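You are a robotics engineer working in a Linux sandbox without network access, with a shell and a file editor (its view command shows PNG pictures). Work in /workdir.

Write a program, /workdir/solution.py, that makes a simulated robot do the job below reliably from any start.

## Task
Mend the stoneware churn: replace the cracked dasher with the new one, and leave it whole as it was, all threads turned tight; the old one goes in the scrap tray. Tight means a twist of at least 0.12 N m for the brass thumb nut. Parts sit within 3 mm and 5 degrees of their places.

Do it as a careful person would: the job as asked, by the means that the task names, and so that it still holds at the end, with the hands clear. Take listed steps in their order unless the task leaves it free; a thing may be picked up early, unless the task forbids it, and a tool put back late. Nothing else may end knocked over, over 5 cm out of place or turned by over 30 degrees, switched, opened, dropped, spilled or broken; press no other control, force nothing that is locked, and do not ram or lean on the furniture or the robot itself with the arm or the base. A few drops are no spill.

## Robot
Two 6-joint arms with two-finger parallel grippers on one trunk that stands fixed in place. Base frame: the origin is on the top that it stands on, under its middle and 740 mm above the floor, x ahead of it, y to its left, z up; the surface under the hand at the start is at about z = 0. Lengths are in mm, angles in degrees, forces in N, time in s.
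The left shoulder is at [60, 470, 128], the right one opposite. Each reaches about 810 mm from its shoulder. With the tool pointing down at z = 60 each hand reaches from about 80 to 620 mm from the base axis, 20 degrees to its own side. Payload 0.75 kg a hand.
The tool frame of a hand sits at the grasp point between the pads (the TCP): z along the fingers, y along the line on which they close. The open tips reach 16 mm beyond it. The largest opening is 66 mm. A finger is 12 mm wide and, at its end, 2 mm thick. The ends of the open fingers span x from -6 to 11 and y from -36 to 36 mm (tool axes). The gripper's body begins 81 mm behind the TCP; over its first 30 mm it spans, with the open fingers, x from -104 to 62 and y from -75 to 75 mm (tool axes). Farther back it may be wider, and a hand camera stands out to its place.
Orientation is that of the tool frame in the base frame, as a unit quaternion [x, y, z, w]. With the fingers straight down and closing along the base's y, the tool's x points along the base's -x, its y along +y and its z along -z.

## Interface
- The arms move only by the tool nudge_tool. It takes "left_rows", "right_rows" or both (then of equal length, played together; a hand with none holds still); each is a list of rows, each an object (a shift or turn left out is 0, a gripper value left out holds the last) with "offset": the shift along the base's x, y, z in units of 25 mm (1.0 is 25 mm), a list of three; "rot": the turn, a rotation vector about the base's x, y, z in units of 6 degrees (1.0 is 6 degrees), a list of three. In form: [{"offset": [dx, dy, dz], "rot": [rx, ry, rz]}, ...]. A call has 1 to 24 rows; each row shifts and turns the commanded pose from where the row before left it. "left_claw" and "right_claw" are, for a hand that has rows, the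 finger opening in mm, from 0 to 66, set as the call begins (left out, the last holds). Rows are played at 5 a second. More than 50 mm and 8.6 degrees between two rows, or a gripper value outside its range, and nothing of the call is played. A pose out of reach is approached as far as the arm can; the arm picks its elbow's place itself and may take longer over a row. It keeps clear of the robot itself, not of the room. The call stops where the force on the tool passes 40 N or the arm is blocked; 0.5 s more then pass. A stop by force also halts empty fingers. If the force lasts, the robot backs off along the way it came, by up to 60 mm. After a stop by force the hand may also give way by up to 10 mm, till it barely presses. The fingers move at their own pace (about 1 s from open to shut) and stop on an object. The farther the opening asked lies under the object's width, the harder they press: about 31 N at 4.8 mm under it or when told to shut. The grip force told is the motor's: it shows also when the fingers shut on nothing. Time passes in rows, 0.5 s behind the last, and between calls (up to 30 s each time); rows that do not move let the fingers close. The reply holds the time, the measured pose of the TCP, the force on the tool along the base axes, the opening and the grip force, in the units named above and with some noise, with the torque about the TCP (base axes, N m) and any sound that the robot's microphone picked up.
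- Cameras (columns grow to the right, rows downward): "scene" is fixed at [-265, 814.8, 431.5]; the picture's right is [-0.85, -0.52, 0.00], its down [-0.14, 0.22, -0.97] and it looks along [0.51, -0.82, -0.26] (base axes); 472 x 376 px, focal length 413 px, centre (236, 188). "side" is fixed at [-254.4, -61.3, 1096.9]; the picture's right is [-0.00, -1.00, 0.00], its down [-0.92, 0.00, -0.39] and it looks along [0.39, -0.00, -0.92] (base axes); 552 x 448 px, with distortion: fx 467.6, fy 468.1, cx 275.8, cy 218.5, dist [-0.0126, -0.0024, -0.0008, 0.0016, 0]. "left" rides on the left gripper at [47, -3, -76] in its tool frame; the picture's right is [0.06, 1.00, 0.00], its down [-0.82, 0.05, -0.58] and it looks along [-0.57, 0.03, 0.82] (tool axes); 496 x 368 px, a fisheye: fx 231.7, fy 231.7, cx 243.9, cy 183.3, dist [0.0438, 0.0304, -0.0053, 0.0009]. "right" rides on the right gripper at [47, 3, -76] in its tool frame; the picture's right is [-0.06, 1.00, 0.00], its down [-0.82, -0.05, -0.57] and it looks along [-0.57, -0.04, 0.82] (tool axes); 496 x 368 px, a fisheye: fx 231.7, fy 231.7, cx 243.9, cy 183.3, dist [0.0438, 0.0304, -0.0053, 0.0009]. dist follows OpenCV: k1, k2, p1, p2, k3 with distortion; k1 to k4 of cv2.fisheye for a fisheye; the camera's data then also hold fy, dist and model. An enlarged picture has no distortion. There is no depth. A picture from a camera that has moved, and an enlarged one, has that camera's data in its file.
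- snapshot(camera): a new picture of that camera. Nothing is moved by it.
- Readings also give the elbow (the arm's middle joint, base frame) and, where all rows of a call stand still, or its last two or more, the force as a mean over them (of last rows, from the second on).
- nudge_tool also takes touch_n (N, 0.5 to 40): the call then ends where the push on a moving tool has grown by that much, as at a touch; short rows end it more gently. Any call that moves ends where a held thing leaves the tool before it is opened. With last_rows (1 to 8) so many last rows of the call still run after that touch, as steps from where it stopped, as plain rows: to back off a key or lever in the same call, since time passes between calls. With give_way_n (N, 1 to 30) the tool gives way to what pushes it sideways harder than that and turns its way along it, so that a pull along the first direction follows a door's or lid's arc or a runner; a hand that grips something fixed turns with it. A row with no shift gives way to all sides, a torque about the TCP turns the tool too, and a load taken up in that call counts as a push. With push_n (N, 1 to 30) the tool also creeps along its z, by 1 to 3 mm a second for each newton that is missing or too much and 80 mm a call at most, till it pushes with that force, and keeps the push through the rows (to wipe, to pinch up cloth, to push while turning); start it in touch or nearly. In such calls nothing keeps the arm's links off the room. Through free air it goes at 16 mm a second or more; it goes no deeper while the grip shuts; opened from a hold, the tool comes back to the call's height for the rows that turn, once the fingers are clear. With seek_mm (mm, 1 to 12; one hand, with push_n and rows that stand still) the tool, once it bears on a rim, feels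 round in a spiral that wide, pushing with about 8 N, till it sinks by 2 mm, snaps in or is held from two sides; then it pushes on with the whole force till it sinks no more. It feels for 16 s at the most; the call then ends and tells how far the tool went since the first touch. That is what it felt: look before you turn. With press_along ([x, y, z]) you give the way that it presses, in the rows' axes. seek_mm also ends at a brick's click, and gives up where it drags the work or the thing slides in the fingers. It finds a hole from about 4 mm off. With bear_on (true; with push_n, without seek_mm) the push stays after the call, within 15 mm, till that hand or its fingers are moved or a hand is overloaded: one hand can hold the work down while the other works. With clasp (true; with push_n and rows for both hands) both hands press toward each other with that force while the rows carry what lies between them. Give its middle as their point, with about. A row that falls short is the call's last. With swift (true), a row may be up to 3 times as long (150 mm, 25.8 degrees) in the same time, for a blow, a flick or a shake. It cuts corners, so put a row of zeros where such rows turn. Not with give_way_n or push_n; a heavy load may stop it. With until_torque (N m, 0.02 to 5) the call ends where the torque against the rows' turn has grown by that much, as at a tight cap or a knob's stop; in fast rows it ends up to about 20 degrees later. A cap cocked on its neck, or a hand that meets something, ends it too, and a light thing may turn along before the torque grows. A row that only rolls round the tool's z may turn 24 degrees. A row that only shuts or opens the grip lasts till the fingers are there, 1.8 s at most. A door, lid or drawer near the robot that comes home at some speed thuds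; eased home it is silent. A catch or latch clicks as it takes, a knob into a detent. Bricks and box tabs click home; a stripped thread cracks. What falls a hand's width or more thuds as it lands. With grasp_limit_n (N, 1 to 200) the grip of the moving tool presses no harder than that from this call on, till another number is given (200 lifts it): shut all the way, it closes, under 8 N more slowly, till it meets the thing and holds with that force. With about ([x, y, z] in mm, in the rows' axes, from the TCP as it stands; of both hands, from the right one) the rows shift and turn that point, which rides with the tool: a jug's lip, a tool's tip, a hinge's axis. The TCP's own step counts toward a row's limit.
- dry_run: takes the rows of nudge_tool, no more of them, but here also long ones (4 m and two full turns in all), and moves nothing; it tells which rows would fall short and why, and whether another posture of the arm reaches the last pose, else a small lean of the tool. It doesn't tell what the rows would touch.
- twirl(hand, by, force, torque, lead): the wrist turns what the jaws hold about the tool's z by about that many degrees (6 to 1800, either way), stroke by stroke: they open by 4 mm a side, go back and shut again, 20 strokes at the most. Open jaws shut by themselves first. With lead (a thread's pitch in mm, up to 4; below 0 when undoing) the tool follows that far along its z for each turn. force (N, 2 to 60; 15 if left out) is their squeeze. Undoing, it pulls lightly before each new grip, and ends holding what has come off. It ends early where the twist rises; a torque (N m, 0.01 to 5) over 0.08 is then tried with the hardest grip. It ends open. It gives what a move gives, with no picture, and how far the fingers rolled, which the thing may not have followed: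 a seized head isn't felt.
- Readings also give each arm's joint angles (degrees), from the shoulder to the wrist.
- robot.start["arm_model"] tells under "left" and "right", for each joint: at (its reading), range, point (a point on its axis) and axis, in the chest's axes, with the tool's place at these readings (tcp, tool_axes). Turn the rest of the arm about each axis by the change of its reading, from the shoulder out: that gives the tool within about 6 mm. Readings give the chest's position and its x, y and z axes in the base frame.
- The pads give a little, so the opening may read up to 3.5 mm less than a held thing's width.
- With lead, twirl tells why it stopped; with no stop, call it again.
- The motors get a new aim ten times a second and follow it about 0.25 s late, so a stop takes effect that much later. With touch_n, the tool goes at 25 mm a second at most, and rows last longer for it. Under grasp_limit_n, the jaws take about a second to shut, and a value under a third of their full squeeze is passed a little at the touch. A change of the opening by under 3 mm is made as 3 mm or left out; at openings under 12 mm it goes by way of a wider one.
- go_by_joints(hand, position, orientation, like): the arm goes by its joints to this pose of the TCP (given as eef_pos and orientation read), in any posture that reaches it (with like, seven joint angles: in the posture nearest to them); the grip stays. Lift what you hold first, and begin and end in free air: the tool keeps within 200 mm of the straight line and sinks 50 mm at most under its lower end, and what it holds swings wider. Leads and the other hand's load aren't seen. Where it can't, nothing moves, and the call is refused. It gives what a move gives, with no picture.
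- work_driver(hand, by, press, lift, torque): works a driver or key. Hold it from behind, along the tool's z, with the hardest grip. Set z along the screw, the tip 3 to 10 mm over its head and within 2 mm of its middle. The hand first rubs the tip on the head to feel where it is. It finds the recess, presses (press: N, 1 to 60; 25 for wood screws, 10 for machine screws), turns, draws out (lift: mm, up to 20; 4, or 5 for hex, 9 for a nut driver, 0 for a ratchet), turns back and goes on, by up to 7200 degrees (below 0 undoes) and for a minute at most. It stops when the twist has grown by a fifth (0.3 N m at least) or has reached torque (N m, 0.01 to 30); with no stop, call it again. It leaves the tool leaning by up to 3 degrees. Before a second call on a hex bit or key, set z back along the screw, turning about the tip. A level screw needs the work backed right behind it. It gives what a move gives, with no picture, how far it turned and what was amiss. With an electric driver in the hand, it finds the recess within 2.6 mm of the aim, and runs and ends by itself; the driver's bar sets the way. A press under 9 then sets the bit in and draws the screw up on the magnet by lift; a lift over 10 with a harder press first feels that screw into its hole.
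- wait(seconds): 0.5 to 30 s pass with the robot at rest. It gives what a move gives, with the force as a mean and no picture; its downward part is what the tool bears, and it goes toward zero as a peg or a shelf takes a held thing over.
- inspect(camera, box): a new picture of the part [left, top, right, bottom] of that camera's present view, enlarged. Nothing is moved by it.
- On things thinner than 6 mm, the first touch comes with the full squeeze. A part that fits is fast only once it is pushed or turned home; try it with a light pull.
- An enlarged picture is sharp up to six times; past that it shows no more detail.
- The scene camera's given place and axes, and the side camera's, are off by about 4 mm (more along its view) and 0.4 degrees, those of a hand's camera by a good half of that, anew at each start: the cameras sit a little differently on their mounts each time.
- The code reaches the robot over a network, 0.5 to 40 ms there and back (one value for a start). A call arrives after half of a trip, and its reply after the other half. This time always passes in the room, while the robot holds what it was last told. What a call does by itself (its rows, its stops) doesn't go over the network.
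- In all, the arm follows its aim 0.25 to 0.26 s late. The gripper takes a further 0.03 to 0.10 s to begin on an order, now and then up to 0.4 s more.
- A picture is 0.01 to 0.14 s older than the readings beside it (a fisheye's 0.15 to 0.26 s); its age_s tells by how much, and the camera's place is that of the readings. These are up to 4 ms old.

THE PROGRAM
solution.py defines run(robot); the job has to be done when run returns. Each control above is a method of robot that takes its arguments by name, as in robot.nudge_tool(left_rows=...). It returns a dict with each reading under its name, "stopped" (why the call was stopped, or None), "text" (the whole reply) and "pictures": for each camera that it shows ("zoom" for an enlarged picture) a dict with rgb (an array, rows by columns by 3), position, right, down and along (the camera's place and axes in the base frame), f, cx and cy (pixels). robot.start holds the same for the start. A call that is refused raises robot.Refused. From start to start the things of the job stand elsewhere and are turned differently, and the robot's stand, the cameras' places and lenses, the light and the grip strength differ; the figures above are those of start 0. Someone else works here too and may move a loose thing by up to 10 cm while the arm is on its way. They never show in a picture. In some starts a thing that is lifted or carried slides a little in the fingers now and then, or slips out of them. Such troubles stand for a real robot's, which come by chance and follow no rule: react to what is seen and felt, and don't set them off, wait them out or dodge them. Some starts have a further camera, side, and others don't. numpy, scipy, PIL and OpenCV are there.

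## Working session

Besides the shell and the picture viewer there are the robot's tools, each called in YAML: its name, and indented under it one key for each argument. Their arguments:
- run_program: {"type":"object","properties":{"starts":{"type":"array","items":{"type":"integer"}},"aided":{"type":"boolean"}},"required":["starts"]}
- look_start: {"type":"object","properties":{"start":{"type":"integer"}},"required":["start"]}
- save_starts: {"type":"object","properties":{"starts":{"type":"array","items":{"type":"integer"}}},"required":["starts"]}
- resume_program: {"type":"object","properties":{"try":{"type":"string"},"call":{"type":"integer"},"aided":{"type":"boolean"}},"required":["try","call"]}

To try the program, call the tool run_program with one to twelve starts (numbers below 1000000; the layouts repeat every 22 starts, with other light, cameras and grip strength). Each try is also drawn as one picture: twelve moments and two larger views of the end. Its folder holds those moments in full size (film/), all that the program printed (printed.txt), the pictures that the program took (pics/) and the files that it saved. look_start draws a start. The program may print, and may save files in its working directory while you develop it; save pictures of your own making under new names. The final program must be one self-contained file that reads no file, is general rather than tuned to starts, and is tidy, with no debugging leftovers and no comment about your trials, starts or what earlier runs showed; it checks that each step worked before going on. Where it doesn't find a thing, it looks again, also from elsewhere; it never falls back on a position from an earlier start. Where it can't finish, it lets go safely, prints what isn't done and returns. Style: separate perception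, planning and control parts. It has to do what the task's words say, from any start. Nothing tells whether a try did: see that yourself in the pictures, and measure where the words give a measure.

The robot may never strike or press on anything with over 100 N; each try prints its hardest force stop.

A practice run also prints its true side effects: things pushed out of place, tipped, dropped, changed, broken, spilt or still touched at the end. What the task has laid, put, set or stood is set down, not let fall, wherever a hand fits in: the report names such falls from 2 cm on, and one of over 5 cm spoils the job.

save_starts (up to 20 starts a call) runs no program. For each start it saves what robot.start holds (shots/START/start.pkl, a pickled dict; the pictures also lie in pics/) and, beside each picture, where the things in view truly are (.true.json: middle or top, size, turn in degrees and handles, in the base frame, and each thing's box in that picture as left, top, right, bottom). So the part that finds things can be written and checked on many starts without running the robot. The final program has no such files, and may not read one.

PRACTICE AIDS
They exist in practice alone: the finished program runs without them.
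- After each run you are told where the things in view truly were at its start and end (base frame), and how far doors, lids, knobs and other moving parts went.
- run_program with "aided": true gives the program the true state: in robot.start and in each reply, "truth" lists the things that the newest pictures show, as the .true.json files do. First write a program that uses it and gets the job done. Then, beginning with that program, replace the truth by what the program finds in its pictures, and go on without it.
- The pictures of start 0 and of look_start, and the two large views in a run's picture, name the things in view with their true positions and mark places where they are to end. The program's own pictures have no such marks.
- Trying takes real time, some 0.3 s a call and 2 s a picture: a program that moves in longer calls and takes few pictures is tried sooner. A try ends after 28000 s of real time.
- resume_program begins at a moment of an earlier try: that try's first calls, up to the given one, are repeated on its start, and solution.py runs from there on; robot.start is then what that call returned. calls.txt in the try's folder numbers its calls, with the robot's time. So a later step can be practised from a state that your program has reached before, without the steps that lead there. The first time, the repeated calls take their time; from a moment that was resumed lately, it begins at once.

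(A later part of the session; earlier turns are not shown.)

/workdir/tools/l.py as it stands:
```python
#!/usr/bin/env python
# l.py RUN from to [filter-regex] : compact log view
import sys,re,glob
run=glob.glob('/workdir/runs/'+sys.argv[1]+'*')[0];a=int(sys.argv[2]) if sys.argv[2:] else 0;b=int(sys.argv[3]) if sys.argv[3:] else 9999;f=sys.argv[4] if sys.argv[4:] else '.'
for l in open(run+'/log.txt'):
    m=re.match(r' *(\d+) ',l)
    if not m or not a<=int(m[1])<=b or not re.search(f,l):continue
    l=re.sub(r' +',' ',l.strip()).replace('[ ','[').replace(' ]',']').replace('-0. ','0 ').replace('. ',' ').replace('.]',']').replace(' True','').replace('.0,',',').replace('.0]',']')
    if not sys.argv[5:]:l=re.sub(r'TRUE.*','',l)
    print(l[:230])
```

```bash
cd /workdir/dev; python /workdir/tools/l.py 024_start27 606 625 . 1 | cut -c1-170; echo; python /workdir/tools/l.py 024_start27 858 968 . 1 | cut -c1-190
```

```text
606 # measure crank m 0.85 s 0.89 <[254.3 8.6 167.9]|-108 t5.5> d [0.8 0.1 0.2 1 -5.6 -0.3] off <[0.7 -0.1 18.3]|-180 t11.5> TRUE(605) [249, -14] z[167, 216] yaw -108.0 t
606 X slip [0.8 0.1 0.2 1 -5.6 -0.3]
607 # observe churn m 0.85 s 0.60 <[255.2 8.5 -0.1]|-112 t0.1> d [-0.1 -0.1 0 0 0 0.1] TRUE(605) [257, 8] z[0, 153] yaw -112.0 tilt 0
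608  l s5.0 <[253.6 6 180.5]|73 t10.7> [-7 20 -7] gap 17.7 [-0.5 -1.3] lag 0.0 push -13
609  l s5.0 <[251.8 4.5 170.8]|72 t11.3> [1 -3 4] gap 8.1 [1.2 0] lag 0.0 push -1
610  l s5.0 <[252.4 4.6 159.6]|72 t12.0> [2 -4 4] gap -3.1 [0.5 -0.3] lag 0.0 push -1
611  l s0.0 <[253.6 3.5 158.5]|72 t11.7> [-5 14 -4] gap 11.8 [-0.8 0.9] lag 0.0 push -9
612  l s0.0 <[252.4 3.2 158.2]|72 t11.7> [-6 16 -5] gap 11.5 [0.6 1.2] lag 0.0 push -11
613  l s0.0 <[253 4.3 158.1]|72 t12.1> [2 -6 6] gap 11.4 [-0.1 -0] lag 0.0 push 0
614  l s3.0 <[252.2 3.7 152.5]|72 t12.1> [1 -5 4] gap 3.8 [0.8 0.6] lag 0.0 push -2
615  l s3.0 <[252.6 3.5 146.8]|72 t12.2> [2 -6 3] gap -1.9 [0.3 0.7] lag 0.0 push -2
615 X trial crank [-0.9 0.4] calls 613 615 2 gap 0.1
616  l relax <[252.4 4.1 147.5]|72 t12.3> F [-5 12 -6] Tz -0.02 op 33.7
617  l s5.0 <[252.8 4.8 152.5]|72 t12.3> [0 -1 -1] gap 32.3 [0.1 -0.4] lag 0.0 push -8
618  l s5.0 <[253.2 4.7 156.9]|72 t12.3> [-3 8 -7] gap 27.9 [-0.2 -0.2] lag 0.6 push -2
619  l s5.0 <[253.1 4.7 171.5]|72 t11.7> [-6 19 -6] gap 13.2 [-0.1 -0.2] lag 0.0 push -3
620  l s5.0 <[252.7 4.7 177.8]|72 t11.5> [-7 19 -7] gap 7.0 [0.2 -0.2] lag 0.0 push -2
620 > regard left churn <[255.1 5.4 196.5]|72 t0.1>
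621  l travel <[93.4 57.6 195.6]|72 t0.1> F [2 -12 4] Tz 0.01 op 33.7
622 # observe churn False m 0.47 s 0.75 <[255.2 8.5 -0.1]|-112 t0.1> d [0 0 0 0 0 0] TRUE(621) [252, 17] z[0, 153] yaw -106.0 tilt 0
622 # observe churn m 0.76 s 0.76 <[250 18 -0]|-106 t0.0> d [-0.9 -0.2 0 0 0 -0.1] TRUE(621) [252, 17] z[0, 153] yaw -106.0 tilt 0
622 # find churn m 0.84 s 0.76 <[250 18 -0]|-106 t0.0> d [-6.9 -8.3 0.1 -0.1 -0.1 5.5] TRUE(621) [252, 17] z[0, 153] yaw -106.0 tilt 0
622 < regard sight
623 # measure new dasher m 0.90 s 0.77 <[248.8 17.2 30.3]|77 t0.2> d [-0.5 1.1 0.1 -0.1 -0.1 -1] off <[1.1 -0.9 30.4]|-177 t0.1> TRUE(621) [252, 17] z[30, 141] yaw 77.0 t
624  l travel <[249.1 14.8 182.2]|77 t11.8> F [-7 19 -7] Tz -0.01 op 33.7
625 # measure crank m 0.80 s 0.87 <[249.8 19 164.2]|-103 t0.5> d [0.1 -0.1 -0.2 -0.5 0 0.1] off <[0.5 -0.1 18.5]|-180 t11.5> TRUE(624) [247, -7] z[165, 208] yaw -103.0 ti
625 X slip [0.1 -0.1 -0.2 -0.5 0 0.1]

858  l s25.0 <[250.1 17.3 191.4]|-97 t0.6> [7 -17 5] gap 24.3 [0 0.9] lag 0.0 push -1
859  l s14.6 <[249.9 17.8 177.2]|-97 t0.4> [8 -17 4] gap 10.1 [0.2 0.4] lag 0.0 push -2
860  l s6.1 <[251.5 17.8 171.4]|-97 t0.7> [7 -16 3] gap 4.3 [-1.4 0.4] lag 0.0 push -3
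861  l s3.8 <[250.7 17 167.5]|-97 t0.4> [7 -14 3] gap 0.5 [-0.6 1.1] lag 0.0 push -2
862  l s0.0 <[250.3 17.5 166.7]|-97 t0.3> [6 -15 2] gap -0.3 [-0.2 0.6] lag 0.0 push -4
863  l relax <[249.9 17.2 165.5]|-97 t0.3> F [3 -7 2] Tz -0.01 op 25.7
864  l roll <[249.9 17.6 164.8]|-36 t0.3> F [0 1 1] Tz 0.07 op 25.7
864 > regrip_nut left 150.00
865  l roll <[249.9 17.8 165.5]|-101 t0.4> F [0 1 -2] Tz -0.03 op 39.9
866 # observe churn m 0.86 s 0.64 <[250.5 18.3 -0]|-106 t0.1> d [0.2 0 0 0 0 -0.1] TRUE(865) [252, 17] z[0, 153] yaw -106.0 tilt 0
866 # measure nut m 0.82 s 1.00 <[250 17.8 147]|-106 t0.3> d [-0.1 0 -0.2 -0.2 -0.1 0] off <[0.8 -0.5 147]|0 t0.2> TRUE(865) [252, 17] z[147, 159] yaw 146.0 tilt 0
867  l relax <[250 17.8 165.3]|-101 t0.4> F [2 -6 1] Tz 0.00 op 25.7
868  l roll <[249.6 18 164.6]|-40 t0.3> F [4 -6 2] Tz 0.05 op 25.7
868 > regrip_nut left 150.00
869  l roll <[250.2 17.3 163.9]|-101 t0.4> F [4 -9 4] Tz -0.05 op 39.6
870 # observe churn m 0.66 s 0.65 <[250.7 18.3 -0]|-106 t0.1> d [-0.1 0.2 0 0 0 0.2] TRUE(869) [252, 17] z[0, 153] yaw -106.0 tilt 0
870 # measure nut m 0.81 s 1.00 <[250.2 18 146]|-106 t0.3> d [-0.1 0 -0.2 -0.1 -0.2 0] off <[0.7 -0.5 146]|0 t0.2> TRUE(869) [252, 17] z[147, 159] yaw -152.0 tilt 0
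871  l s-0.0 <[250.2 18.7 163.8]|-97 t0.6> [0 2 -2] gap -1.1 [0 -0.4] lag 0.0 push -7
872  l relax <[250 18.9 163.9]|-97 t0.8> F [-3 6 0] Tz 0.06 op 25.7
873  l roll <[248.5 19.4 163.3]|-37 t0.9> F [-1 0 4] Tz 0.08 op 25.7
873 > regrip_nut left 150.00
874  l roll <[249.7 19.4 162]|-101 t0.8> F [-2 4 -4] Tz -0.02 op 39.6
875 # observe churn m 0.81 s 0.61 <[250 19.8 -0]|-107 t0.1> d [-1.2 -1 0 0 0 -0.9] TRUE(874) [252, 19] z[0, 153] yaw -107.0 tilt 0
875 # measure nut m 0.81 s 1.00 <[249.5 19.5 145.1]|-107 t0.3> d [-0.1 0 0 -0.2 -0.2 0] off <[0.6 -0.5 145.1]|0 t0.2> TRUE(874) [252, 19] z[146, 158] yaw -90.0 tilt 0
876  l s-2.2 <[249.2 20.2 162.8]|-97 t1.0> [-3 4 -4] gap -1.3 [0.3 -0.3] lag 0.0 push -9
877  l relax <[249.6 20.3 162.9]|-97 t1.0> F [2 -5 1] Tz 0.03 op 25.7
878  l roll <[248.6 20.2 162.5]|-37 t1.1> F [4 -8 5] Tz 0.02 op 25.1
878 > regrip_nut left 150.00
879  l roll <[249 19.8 162.1]|-101 t1.0> F [4 -10 4] Tz 0.01 op 40.3
880 # observe churn m 0.64 s 0.63 <[249.8 20.4 -0]|-107 t0.1> d [-0.6 -0.5 0 0 0 -0.3] TRUE(879) [251, 20] z[0, 153] yaw -107.0 tilt 0
880 # measure nut m 0.91 s 1.00 <[249.2 20.4 144.3]|-107 t0.1> d [-0.2 -0.1 0 -0.1 0 -0] off <[0.3 -0.6 144.3]|0 t0.1> TRUE(879) [251, 20] z[145, 157] yaw -22.0 tilt 0
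881  l s-0.0 <[248.6 19.8 159.4]|-97 t0.9> [7 -17 2] gap -4.0 [0.7 1] lag 0.0 push -3
882  l s-4.0 <[248.2 21.5 163.1]|-97 t1.2> [0 -2 -5] gap -0.2 [1.1 -0.7] lag 0.0 push -11
883  l s-0.0 <[250.2 20.5 165.1]|-97 t0.4> [7 -16 4] gap 1.8 [-1 0.2] lag 2.0 push -2
884  l s1.8 <[249.6 21.3 162.5]|-97 t0.4> [7 -15 3] gap -0.8 [-0.4 -0.5] lag 0.0 push -2
885  l relax <[249.2 21.4 162.4]|-97 t0.4> F [-2 6 0] Tz -0.01 op 25.4
886  l roll <[247.9 23 161.9]|-36 t1.0> F [0 2 0] Tz 0.03 op 25.4
886 > regrip_nut left 150.00
887  l roll <[249.4 21.3 162]|-101 t0.3> F [0 -1 -1] Tz -0.01 op 40.3
888 # observe churn m 0.93 s 0.61 <[250.3 22.6 -0]|-110 t0.1> d [-2.3 -0.1 0 0 0 -2.7] TRUE(887) [252, 23] z[0, 153] yaw -110.0 tilt 0
888 # measure nut m 0.84 s 1.00 <[250 23 143.4]|-110 t0.1> d [-0.4 0.1 -0.1 0 -0.1 -0] off <[0 -0.5 143.4]|0 t0.1> TRUE(887) [252, 23] z[144, 156] yaw 38.0 tilt 0
889  l s-0.0 <[250.4 23.8 160.5]|-97 t0.8> [4 -8 2] gap -1.9 [-0.3 -0.5] lag 0.0 push -4
890  l s-1.9 <[250.4 24.7 160.9]|-96 t1.2> [-2 5 -5] gap -1.5 [-0.4 -1.4] lag 0.0 push -10
891  l s-1.5 <[249.8 21.8 164.4]|-97 t0.3> [-4 6 -4] gap 2.1 [0.2 1.5] lag 0.0 push -9
892  l s2.1 <[250.3 23.2 160.8]|-97 t0.7> [4 -10 3] gap -1.6 [-0.2 0.1] lag 0.0 push -2
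893  l s-1.6 <[250 24.2 161]|-97 t1.0> [-3 5 -4] gap -1.4 [0 -0.9] lag 0.0 push -10
894  l relax <[250 24.6 161.6]|-97 t1.1> F [1 0 0] Tz 0.00 op 25.4
896  l roll <[246.2 25.2 161.1]|-37 t1.6> F [0 -5 9] Tz 0.08 op 25.4
896 > regrip_nut left 150.00
897  l roll <[250 23.9 160.6]|-101 t0.9> F [1 -4 1] Tz -0.03 op 40.3
898 # observe churn m 0.94 s 0.56 <[248.5 24.6 -0]|-111 t0.1> d [-1.2 -2.4 0 0 0 -1.3] TRUE(897) [250, 25] z[0, 153] yaw -111.0 tilt 0
898 # measure nut m 0.83 s 1.00 <[247.9 24.9 142.5]|-111 t0.1> d [0.2 -0.2 -0.1 0 0 -0] off <[0.2 -0.7 142.5]|-0 t0.0> TRUE(897) [250, 25] z[143, 155] yaw 98.0 tilt 0
899  l s-0.0 <[248.5 25 156.3]|-97 t0.8> [6 -16 3] gap -5.1 [-0.6 0.1] lag 0.0 push -3
900  l s-5.1 <[247.3 25.7 159.5]|-97 t0.7> [4 -4 -4] gap -1.9 [0.6 -0.5] lag 0.0 push -9
901  l s-1.9 <[248.5 26.7 162.9]|-97 t0.8> [0 0 -5] gap 1.4 [-0.6 -1.5] lag 0.0 push -11
902  l s0.0 <[249.1 23.8 164]|-97 t0.2> [3 -6 -2] gap 2.5 [-1.1 1.4] lag 1.1 push -8
903  l s2.5 <[247.1 24.9 160.7]|-97 t0.4> [4 -10 0] gap -0.8 [0.9 0.3] lag 0.0 push -6
904  l relax <[248.1 25.5 160.1]|-97 t0.4> F [0 2 0] Tz 0.05 op 25.4
906  l roll <[245.2 26.5 159.5]|-37 t1.1> F [-2 1 0] Tz 0.07 op 25.4
906 > regrip_nut left 150.00
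907  l roll <[246.6 24.9 159.6]|-101 t0.5> F [1 -4 1] Tz -0.07 op 40.3
908 # observe churn m 0.88 s 0.54 <[246.7 26.2 -0]|-113 t0.1> d [-0.8 -2.2 0 0 0 -1.5] TRUE(907) [248, 26] z[0, 153] yaw -113.0 tilt 0
908 # measure nut m 0.87 s 1.00 <[246 26.1 142.3]|-113 t0.6> d [0.4 0.1 0.3 -0.1 -0.5 -0] off <[0.6 -0.7 142.3]|0 t0.5> TRUE(907) [248, 26] z[142, 154] yaw 158.0 tilt 0
909  l s-0.0 <[246.5 27.2 158.4]|-97 t0.9> [5 -8 1] gap -2.9 [-0.5 -0.7] lag 0.0 push -4
910  l s-2.9 <[246.1 27.9 158.3]|-97 t1.3> [-1 4 -5] gap -3.0 [0 -1.4] lag 0.0 push -10
911  l s-3.0 <[245.3 26.9 159]|-98 t1.0> [0 1 -3] gap -2.4 [0.7 -0.5] lag 0.0 push -8
912  l s-2.4 <[246.7 25.3 160.2]|-97 t0.6> [0 1 -4] gap -1.1 [-0.7 1.2] lag 0.0 push -10
913  l s-0.0 <[247.1 27.2 157.3]|-97 t0.9> [7 -14 3] gap -4.0 [-1.1 -0.7] lag 0.0 push -3
914  l relax <[246.9 28.2 156.4]|-97 t1.1> F [-2 5 0] Tz -0.01 op 29.0
914 ! regrip_nut Trouble("the fingers don't hold the nut")
914 ! tighten_nut Trouble("the fingers don't hold the nut")
914 > recover nut
914 > withdraw left
915  l relax <[247.7 27.9 155.8]|-97 t1.0> F [1 0 -2] Tz 0.00 op 44.9
916  l s25.0 <[247.2 28.6 179.1]|-98 t1.3> [-3 6 -5] gap 46.8 [0.4 -1.2] lag 0.0 push -4
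917  l s25.0 <[247.9 26.5 206.4]|-98 t0.4> [-6 13 -6] gap 19.5 [-0.3 0.5] lag 0.0 push -3
918  l s11.7 <[247.2 27.4 218]|-97 t0.6> [-6 14 -7] gap 7.9 [0.3 -0.6] lag 0.0 push -2
918 > locate nut
918 > find_on_churn nut
918 > regard left churn <[246.9 26.4 215]|113 t0.0> 66
919  l travel <[246.3 25.4 206.4]|113 t0.8> F [0 2 0] Tz 0.02 op 66.0
920 # observe churn m 0.87 s 0.83 <[246.7 26.5 -0]|-113 t0.1> d [-0.2 -0.1 0 0 0 -0.1] TRUE(919) [248, 26] z[0, 153] yaw -113.0 tilt 0
920 < regard sight
920 # find_on_churn nut m 0.85 s 0.97 <[246.8 26.2 143.2]|-113 t2.1> TRUE(919) [248, 26] z[142, 154] yaw 158.0 tilt 0
921 # measure nut m 0.94 s 0.97 <[246.4 25.8 142.3]|-113 t1.2> d [0.5 -0.2 -0.9 -0.2 -0.8 -0] off <[0.9 -0.1 142.3]|0 t1.3> TRUE(919) [248, 26] z[142, 154] yaw 158.0 tilt 0
921 < find_on_churn
921 > tighten_nut
921 > bring nut churn
921 > take_hold left nut <[246.3 26 161.3]|-97 t0.0>
921 > regard left churn <[246.3 26 216.3]|-97 t0.0> 40
922  l travel <[246.2 25.5 211.9]|-98 t0.8> F [-4 8 -6] Tz -0.01 op 39.9
923 # observe churn m 0.70 s 0.77 <[246.6 26.5 -0]|-113 t0.1> d [0 -0.1 0 0 0 -0.1] TRUE(922) [248, 26] z[0, 153] yaw -113.0 tilt 0
923 < regard sight
924 # measure nut m 0.92 s 1.00 <[246.1 26.3 141.6]|-113 t0.4> d [-0.2 -0.4 -0.7 -0.2 -0.8 0] off <[0.6 -0.5 141.6]|-0 t0.5> TRUE(922) [248, 26] z[142, 154] yaw 158.0 tilt 0
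925  l s25.0 <[247.3 26.4 185.1]|-97 t1.1> [7 -16 4] gap 24.5 [-1.2 0.2] lag 0.0 push -2
926  l s14.7 <[246 26.7 170.8]|-97 t0.6> [8 -14 3] gap 10.1 [0.1 -0.2] lag 0.0 push -3
927  l s6.1 <[245.4 27.2 164.4]|-97 t0.3> [7 -15 2] gap 3.7 [0.7 -0.7] lag 0.0 push -3
928  l s3.2 <[246.7 27 159]|-97 t0.5> [7 -15 2] gap -1.7 [-0.7 -0.5] lag 0.0 push -4
929  l relax <[245.8 26.8 158.7]|-98 t0.4> F [0 1 0] Tz -0.01 op 25.4
930  l roll <[246.4 26.3 158.5]|-170 t0.4> F [1 -3 2] Tz -0.23 op 25.1 stopped in row 10 (left hand): the torque grew by the amount asked; the commanded pose is now the measured one
930 > wind_up left
931  l pause <[246.4 26.3 158.5]|-170 t0.4> F [1 -4 2] Tz -0.19 op 25.1
932  l roll <[246.3 26.3 158.5]|-170 t0.5> F [0 1 0] Tz 0.18 op 25.1
933  l pause <[246.3 26.3 158.5]|-170 t0.5> F [-1 0 0] Tz 0.21 op 25.1
934  l roll <[246.3 26.2 158.5]|-172 t0.4> F [-2 1 0] Tz 0.31 op 25.1
935  l pause <[246.3 26.2 158.5]|-172 t0.4> F [-2 3 0] Tz 0.26 op 25.1
935 < wind_up
935 > let_go left nut
936  l relax <[246.2 26.8 158.7]|-172 t0.3> F [-2 6 -12] Tz -0.14 op 25.1
937  l let_go <[245.7 27.5 228.8]|-171 t1.2> F [-6 13 -7] Tz 0.03 op 40.3
938 # observe churn m 0.77 s 0.80 <[246.7 26.7 -0]|-113 t0.1> d [-0.2 0 0 0 0 0.3] TRUE(937) [248, 27] z[0, 153] yaw -112.0 tilt 0
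939 # measure nut m 0.88 s 0.98 <[246.1 26.4 142]|-113 t0.3> d [0 0 0 0 -0.2 0] off <[0.6 -0.5 142]|-0 t0.2> TRUE(937) [248, 27] z[142, 154] yaw 83.0 tilt 0
939 < attempt
939 > attempt look_over None
939 > look_over
939 > regard left churn <[246.3 26.2 216]|113 t0.0> 50
941  l travel <[248.2 28.3 221.8]|113 t0.9> F [1 -3 5] Tz 0.01 op 50.2
942 # observe churn m 0.88 s 0.84 <[246.6 26.9 -0]|-112 t0.1> d [-0.2 -0.2 0 0 0 0.2] TRUE(941) [248, 27] z[0, 153] yaw -112.0 tilt 0
942 < regard sight
943 # measure crank False m 0.72 s 0.54 <[245.9 26.8 130.2]|-113 t6.8> d [0 0 0 0 0 0] off <[0.5 -0.7 130.2]|-0 t6.9> TRUE(941) [232, 6] z[126, 172] yaw -128.0 tilt 3
943 ! look_over Trouble("the crank doesn't show where it should")
943 > recover None
943 > withdraw left
944  l relax <[247.9 28.3 221.4]|113 t0.8> F [2 -5 4] Tz 0.06 op 50.2
945  l s25.0 <[247.1 31.2 244.5]|113 t0.6> [-6 14 -7] gap 46.9 [0.7 -2.7] lag 0.0 push -3
946  l s25.0 <[247.8 28.3 270.8]|113 t1.3> [-7 15 -9] gap 20.6 [-0.2 0.6] lag 0.0 push 0
947  l s12.4 <[247.4 28.7 283.2]|113 t1.3> [-7 16 -10] gap 8.3 [0.1 0.3] lag 0.0 push 0
947 > look_over
947 > regard left churn <[246.2 26.4 216]|113 t0.0> 50
948  l travel <[246.4 26.5 212.5]|113 t0.1> F [8 -17 4] Tz 0.05 op 50.2
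949 # observe churn m 0.81 s 0.83 <[246.6 27.1 -0]|-112 t0.1> d [-0.2 -0.1 0 0 0 0.1] TRUE(948) [248, 27] z[0, 153] yaw -112.0 tilt 0
949 < regard sight
950 # measure crank m 0.79 s 0.51 <[247 26.6 129.5]|-126 t2.9> d [0.1 1.3 -0.7 1.4 -3.6 -13.1] off <[0.5 0.5 129.5]|-13 t3.0> TRUE(948) [232, 6] z[126, 172] yaw -128.0 tilt 3
950 > turn_crank_home
950 > bring crank churn
950 > take_hold left crank <[246.7 26 149.5]|54 t0.0>
950 > regard left churn <[246.7 26 204.5]|54 t0.0> 50
951  l travel <[245.1 25.2 201.4]|54 t0.1> F [6 -15 5] Tz 0.04 op 50.2
952 # observe churn m 0.73 s 0.79 <[246.4 27 -0]|-112 t0.1> d [0.1 -0.1 0 0 0 0] TRUE(951) [248, 27] z[0, 153] yaw -112.0 tilt 0
952 < regard sight
953 # measure crank m 0.87 s 0.78 <[246.9 26.5 129.3]|-128 t3.1> d [0 0 -0.2 0.4 0.3 -2.3] off <[0.5 0.6 129.3]|-16 t3.2> TRUE(951) [232, 6] z[126, 172] yaw -128.0 tilt 3
954  l s25.0 <[246.5 26 175.8]|52 t0.5> [6 -15 3] gap 26.6 [0 -0] lag 0.0 push -3
955  l s15.9 <[247.4 25.9 159.1]|52 t0.7> [6 -13 2] gap 9.9 [-0.8 0.1] lag 0.0 push -4
956  l s5.9 <[246.2 25.6 152.3]|52 t0.4> [6 -15 2] gap 3.0 [0.3 0.3] lag 0.0 push -3
957  l s2.5 <[245.9 25.6 149.6]|52 t0.4> [5 -14 2] gap 0.3 [0.6 0.3] lag 0.0 push -4
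958  l relax <[245.9 25.9 149.6]|52 t0.5> F [0 3 0] Tz 0.00 op 33.7
959  l roll <[245.7 25.7 149.5]|71 t0.5> F [1 -3 0] Tz -0.07 op 33.7
960  l roll <[245.9 25.7 149.5]|66 t0.4> F [2 -5 2] Tz 0.00 op 33.7
960 > let_go left crank
961  l relax <[245.8 25.7 149.5]|66 t0.4> F [-1 2 -1] Tz 0.00 op 33.7
962  l let_go <[245.4 27.3 210.6]|66 t0.4> F [-5 14 -6] Tz 0.00 op 49.5
963 # observe churn m 0.81 s 0.70 <[246.4 26.9 -0]|-112 t0.1> d [0.1 0 0 0 0 -0] TRUE(962) [248, 27] z[0, 153] yaw -112.0 tilt 0
964 # measure crank m 0.89 s 0.81 <[246.6 26.1 129.3]|-114 t3.1> d [0.6 -0.3 0.1 0.7 0 -1.6] off <[0.9 0.4 129.3]|-2 t3.2> TRUE(962) [238, 3] z[126, 172] yaw -114.0 tilt 3
965 # measure lid m 0.95 s 0.69 <[246.3 26.8 100.2]|-112 t0.2> d [-0.1 0.1 0.1 0.4 0.1 -0] off <[0.3 -0.1 100.2]|0 t0.2> TRUE(962) [248, 28] z[100, 128] yaw -113.0 tilt 0
966 # measure crank m 0.91 s 0.81 <[246.6 26.1 129.3]|-114 t3.1> d [0 0 0 0 0 -0] off <[0.9 0.4 129.3]|-2 t3.2> TRUE(962) [238, 3] z[126, 172] yaw -114.0 tilt 3
967 # measure nut m 0.86 s 0.96 <[245.7 26.3 141.6]|-112 t0.1> d [0.4 0 -0.4 0 0.2 0] off <[1 -0.5 141.6]|0 t0.0> TRUE(962) [248, 27] z[142, 154] yaw 83.0 tilt 0
967 < attempt
967 > attempt finish
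967 > finish
968  l travel <[329.5 445.3 327.9]|174 t0.4> F [9 -2 5] Tz 0.00 op 65.7
968 < attempt
```

```bash
cd /workdir/dev; ls; wc -l src/*; cat src/60_control.py
```

```text
__pycache__
ba.py
ba2.py
build.py
core.py
data.py
dbg.py
e2.py
ed.py
err1.py
geo1.py
geo2.pkl
geo2.py
geo3.py
geo4.py
geo5.py
geo6.py
kin.pkl
kin.py
lay.py
lib0.py
meas
mock.py
mv.py
ov.py
rec_meas.py
rec_states.py
replay.py
rp.py
scenes
src
src_v1
src_v2
src_v3
st.py
states
t1.py
t_aim.py
t_band.py
t_bias.py
t_churn.py
t_det.py
t_edge.py
t_eq.py
t_f2.py
t_find.py
t_fric.py
t_held.py
t_inn.py
t_j.py
t_joint.py
t_kp.py
t_lead.py
t_lead2.py
t_map.py
t_meas.py
t_nut.py
t_obs1.py
t_obs2.py
t_off.py
t_ov.py
t_plan.py
t_rel.py
t_stiff.py
t_stiff2.py
t_tray.py
t_tray2.py
t_wb.py
t_x5.py
tape.py
tape_lib.py
vis.py
x1.py
x2.py
x3.py
x4.py
x5.py
x_trials.py
xlib.py
  128 src/10_geometry.py
  295 src/20_shapes.py
  166 src/25_parts.py
  172 src/30_estimate.py
  287 src/40_scene.py
  262 src/50_plan.py
  192 src/60_control.py
  476 src/70_job.py
 1978 total
# ============================================================================
# Control: one arm
# ============================================================================

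def rounded(T):
    """The robot keeps its orders to a tenth of a millimetre."""
    return frame(T[:3, 3].round(1), T[:3, :3])


class Arm:
    """One arm, moved in true poses. Its joints are soft and stick, so the orders have to lead the readings."""
    MOST_LEAD = np.array([np.inf, np.inf, np.inf, 0.9, 0.9, np.inf])   # so that the wrist gives way sideways

    def __init__(self, robot, scene, planner, hand):
        self.robot, self.scene, self.planner, self.hand = robot, scene, planner, hand
        self.world, self.link = scene.world, scene.world.links[hand]
        self.note(robot.start)
        self.order, self.order_known, self.shut = self.reading, False, False
        self.lens = View(robot.start["pictures"][hand])
        fit = self.lens.fit(fingers(self.opening), inv(self.lens.pose) @ self.reading, covariance([3] * 3, [0.25] * 3))
        self.world.enter_arm(hand, inv(fit.pose))

    def note(self, reply):
        self.reply, self.opening = reply, reply[self.hand + "_opening"]
        self.force, self.torque = reply[self.hand + "_force"], reply[self.hand + "_wrist_torque"]
        axes = Rotation.from_quat(reply[self.hand + "_orientation"]).as_matrix()
        self.reading = self.scene.readings[self.hand] = frame(reply[self.hand + "_eef_pos"], axes)

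    @property
    def pose(self):
        return self.world.tool(self.hand, self.reading)

    @property
    def at_ease(self):
        """The order that leaves every joint where it is, in the middle of its slack."""
        return self.link.bent(self.reading, self.link.slack(self.reading)[0])

    def play(self, orders, claw=None, **options):
        """Go through some orders, one for each row. Tells whether they ran to their end."""
        if claw is not None:
            options[self.hand + "_claw"], self.shut = float(claw), claw == 0
        for start in range(0, len(orders), 24):
            path = [rounded(T) for T in [self.order] + orders[start:start + 24]]
            rows = [{"offset": ((B[:3, 3] - A[:3, 3]) / 25).tolist(), "rot": (turn_of(B[:3, :3] @ A[:3, :3].T) / 6).tolist()}
                    for A, B in pairs(path)]
            self.note(self.robot.nudge_tool(**{self.hand + "_rows": rows}, **options))
            if self.reply["stopped"] or "out of reach" in self.reply["text"]:
                self.order, self.order_known = self.reading, False
                return False
            self.order = path[-1]
        return True

    def reset_order(self):
        """Rows only shift the order; at the start and after a stop it has to be set outright."""
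        if self.order_known:
            return
        order = rounded(self.at_ease)
        try:
            self.note(self.robot.go_by_joints(
                hand=self.hand, position=order[:3, 3].tolist(), like=list(self.reply[self.hand + "_joint angles"]),
                orientation=Rotation.from_matrix(order[:3, :3]).as_quat().tolist()))
        except self.robot.Refused:
            return
        self.order, self.order_known = order, True

    def holds(self, name):
        return self.shut and -4.5 < self.opening - KINDS[name].width < 3

    def relax(self, claw=None):
        """Stay in place without pressing on anything, while the fingers go to an opening."""
        orders = line(self.order, self.at_ease)
        self.play(orders + orders[-1:] * (claw is not None), claw)

    def pause(self):
        self.play([self.order])

    def roll(self, angle, rise=0.0, step=22.0, before=0, after=0, **options):
        """Turn the last joint alone, between some still rows; seen from above, a positive angle is anticlockwise."""
        shares = [0] * before + list(np.linspace(0, 1, int(abs(angle) / step) + 2)[1:]) + [1] * after
        return self.play([raised(self.order, rise * share) @ upright(yaw=-angle * share) for share in shares], **options)

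    def follow(self, poses, free=False, before=0, after=0, **options):
        """Go through some poses. Unless the way is free, the lead that the orders have built up is kept."""
        link, orders = self.link, [self.order]
        lead = wrap(link.angles(self.order) - link.angles(self.reading))
        for A, B in pairs([self.reading] + [self.world.reading_at(self.hand, T) for T in poses]):
            change, (middle, width) = wrap(link.angles(B) - link.angles(A)), link.slack(B)
            way = np.sign(change) * (np.abs(change) > 0.2 * width)
            most = width if free else self.MOST_LEAD
            spare = np.clip(lead - middle, -most, most)
            lead = middle + spare + way * np.maximum(0.7 * width - way * spare, 0)
            orders += line(orders[-1], link.bent(B, lead), 48, 8.4)
        return self.play(orders[:1] * before + orders[1:] + orders[-1:] * after, **options)

    def move(self, goal, **options):
        return self.follow(line(self.pose, goal), **options)

    def travel(self, goal, claw=None):
        """Go to a pose by a clear route. Only an empty hand changes its opening."""
        claw = None if self.scene.held(self.hand) else claw
        self.reset_order()
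        poses = self.planner.route(self.hand, self.pose, goal, max(self.opening, claw or 0))
        if not self.follow(poses, free=True, after=2, claw=claw):
            raise Trouble("the hand was stopped on its way")

    def sight(self, name=None):
        """A new picture; with a name, an enlarged one of that thing."""
        sight = Sight(self.hand, self.reading, self.opening, self.lens)
        points = self.scene.showing(sight, name)[0] if name else []
        if len(points):
            pixels = self.lens.pixels(points)
            low, high = np.clip([pixels.min(0) - 16, pixels.max(0) + 16], 0, self.lens.size)
            if (high - low).max() < 240:
                reply = self.robot.inspect(camera=self.hand, box=np.r_[low, high].tolist())
                return sight._replace(view=View(reply["pictures"]["zoom"]))
        return sight._replace(view=View(self.robot.snapshot(camera=self.hand)["pictures"][self.hand]))


class Stroke:
    """A straight move in small steps that holds a point of the tool on its line and notices when it is held up."""

    def __init__(self, arm, way, point=(0, 0, 0)):
        self.arm, self.way, self.point = arm, way, point
        self.lag = 0.0   # how far the orders have run ahead of the tool
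        self.friction = 9.0 if way[2] > 0 else 5.5   # the most force against the way that is read in free air

    @property
    def place(self):
        return apply(self.arm.pose, self.point)

    @property
    def push(self):
        return -self.way @ self.arm.force - self.friction

    def sideways(self, vector):
        return vector - (vector @ self.way) * self.way

    def gap(self, goal):
        return (apply(goal, self.point) - self.place) @ self.way

    def miss(self, goal):
        return self.sideways(apply(goal, self.point) - self.place)

    def step(self, goal, length, lean=0.7):
        """Small corrections are left to the wrist, up to some lean, since the large joints stick."""
        start, shift = self.place, limited(self.miss(goal), 6)
        lever = start - self.arm.link.wrist(self.arm.pose)
        axes = turn(np.degrees(np.cross(lever, shift) / (lever @ lever))) @ self.arm.pose[:3, :3]
        axes = turn(limited(self.sideways(turn_of(axes @ goal[:3, :3].T)), lean)) @ goal[:3, :3]
        if not self.arm.move(frame(start + shift + length * self.way, axes) @ frame(-np.array(self.point))):
            raise Trouble("the hand was stopped")
        went = (self.place - start) @ self.way
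        self.lag = max(0.0, self.lag + length - went) * (length >= 0)
        if went > max(2.0, 0.9 * length):
            self.lag, self.friction = 0.0, self.friction + np.clip(self.push, 0, 1)

    def line_up(self, goal, tolerance, depth=np.inf):
        """Correct what is amiss sideways and, if a tolerance for the depth is given, along the way."""
        for _ in range(5):
            gap = self.gap(goal) * (abs(self.gap(goal)) > depth)
            if norm(self.miss(goal)) < tolerance and not gap:
                break
            self.step(goal, gap)

    def run(self, goal, pace, press=4.5, tolerance=1.5, lag=20.0):
        """Go on to a goal, slowing down near it. Tells whether it was reached before the tool pressed on something."""
        while self.gap(goal) > tolerance:
            if self.push > press + 4 * (self.lag < 1) or self.lag > lag:
                return False
            self.step(goal, min(max(0.6 * self.gap(goal), min(self.gap(goal) - 0.5, 5), 2), pace))
        return True

    def feel_round(self, goal, twist):
        """Slide to and fro across the line under a light touch, ever wider. Tells whether the tool then sank on."""
        level = self.gap(goal)
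        for k in range(40):
            spread = 1 + k / 40
            aside = upright(*ring(2.4 * spread, 1, 155 * k)[0]) @ goal @ upright(yaw=twist * spread * np.sin(2 * k))
            self.step(aside, 0.8 if self.lag < 4 else -1.2, lean=2)
            if self.gap(goal) < level - 1.2:
                self.lag = 0.0
                return True
        return False

    def work_in(self, goal, pace, twist=0.0):
        """Go on to a goal, feeling round where the held part catches."""
        for _ in range(8):
            if self.run(goal, pace, lag=pace + 1.5):
                return True
            if not self.feel_round(goal, twist):
                break
        return False
```

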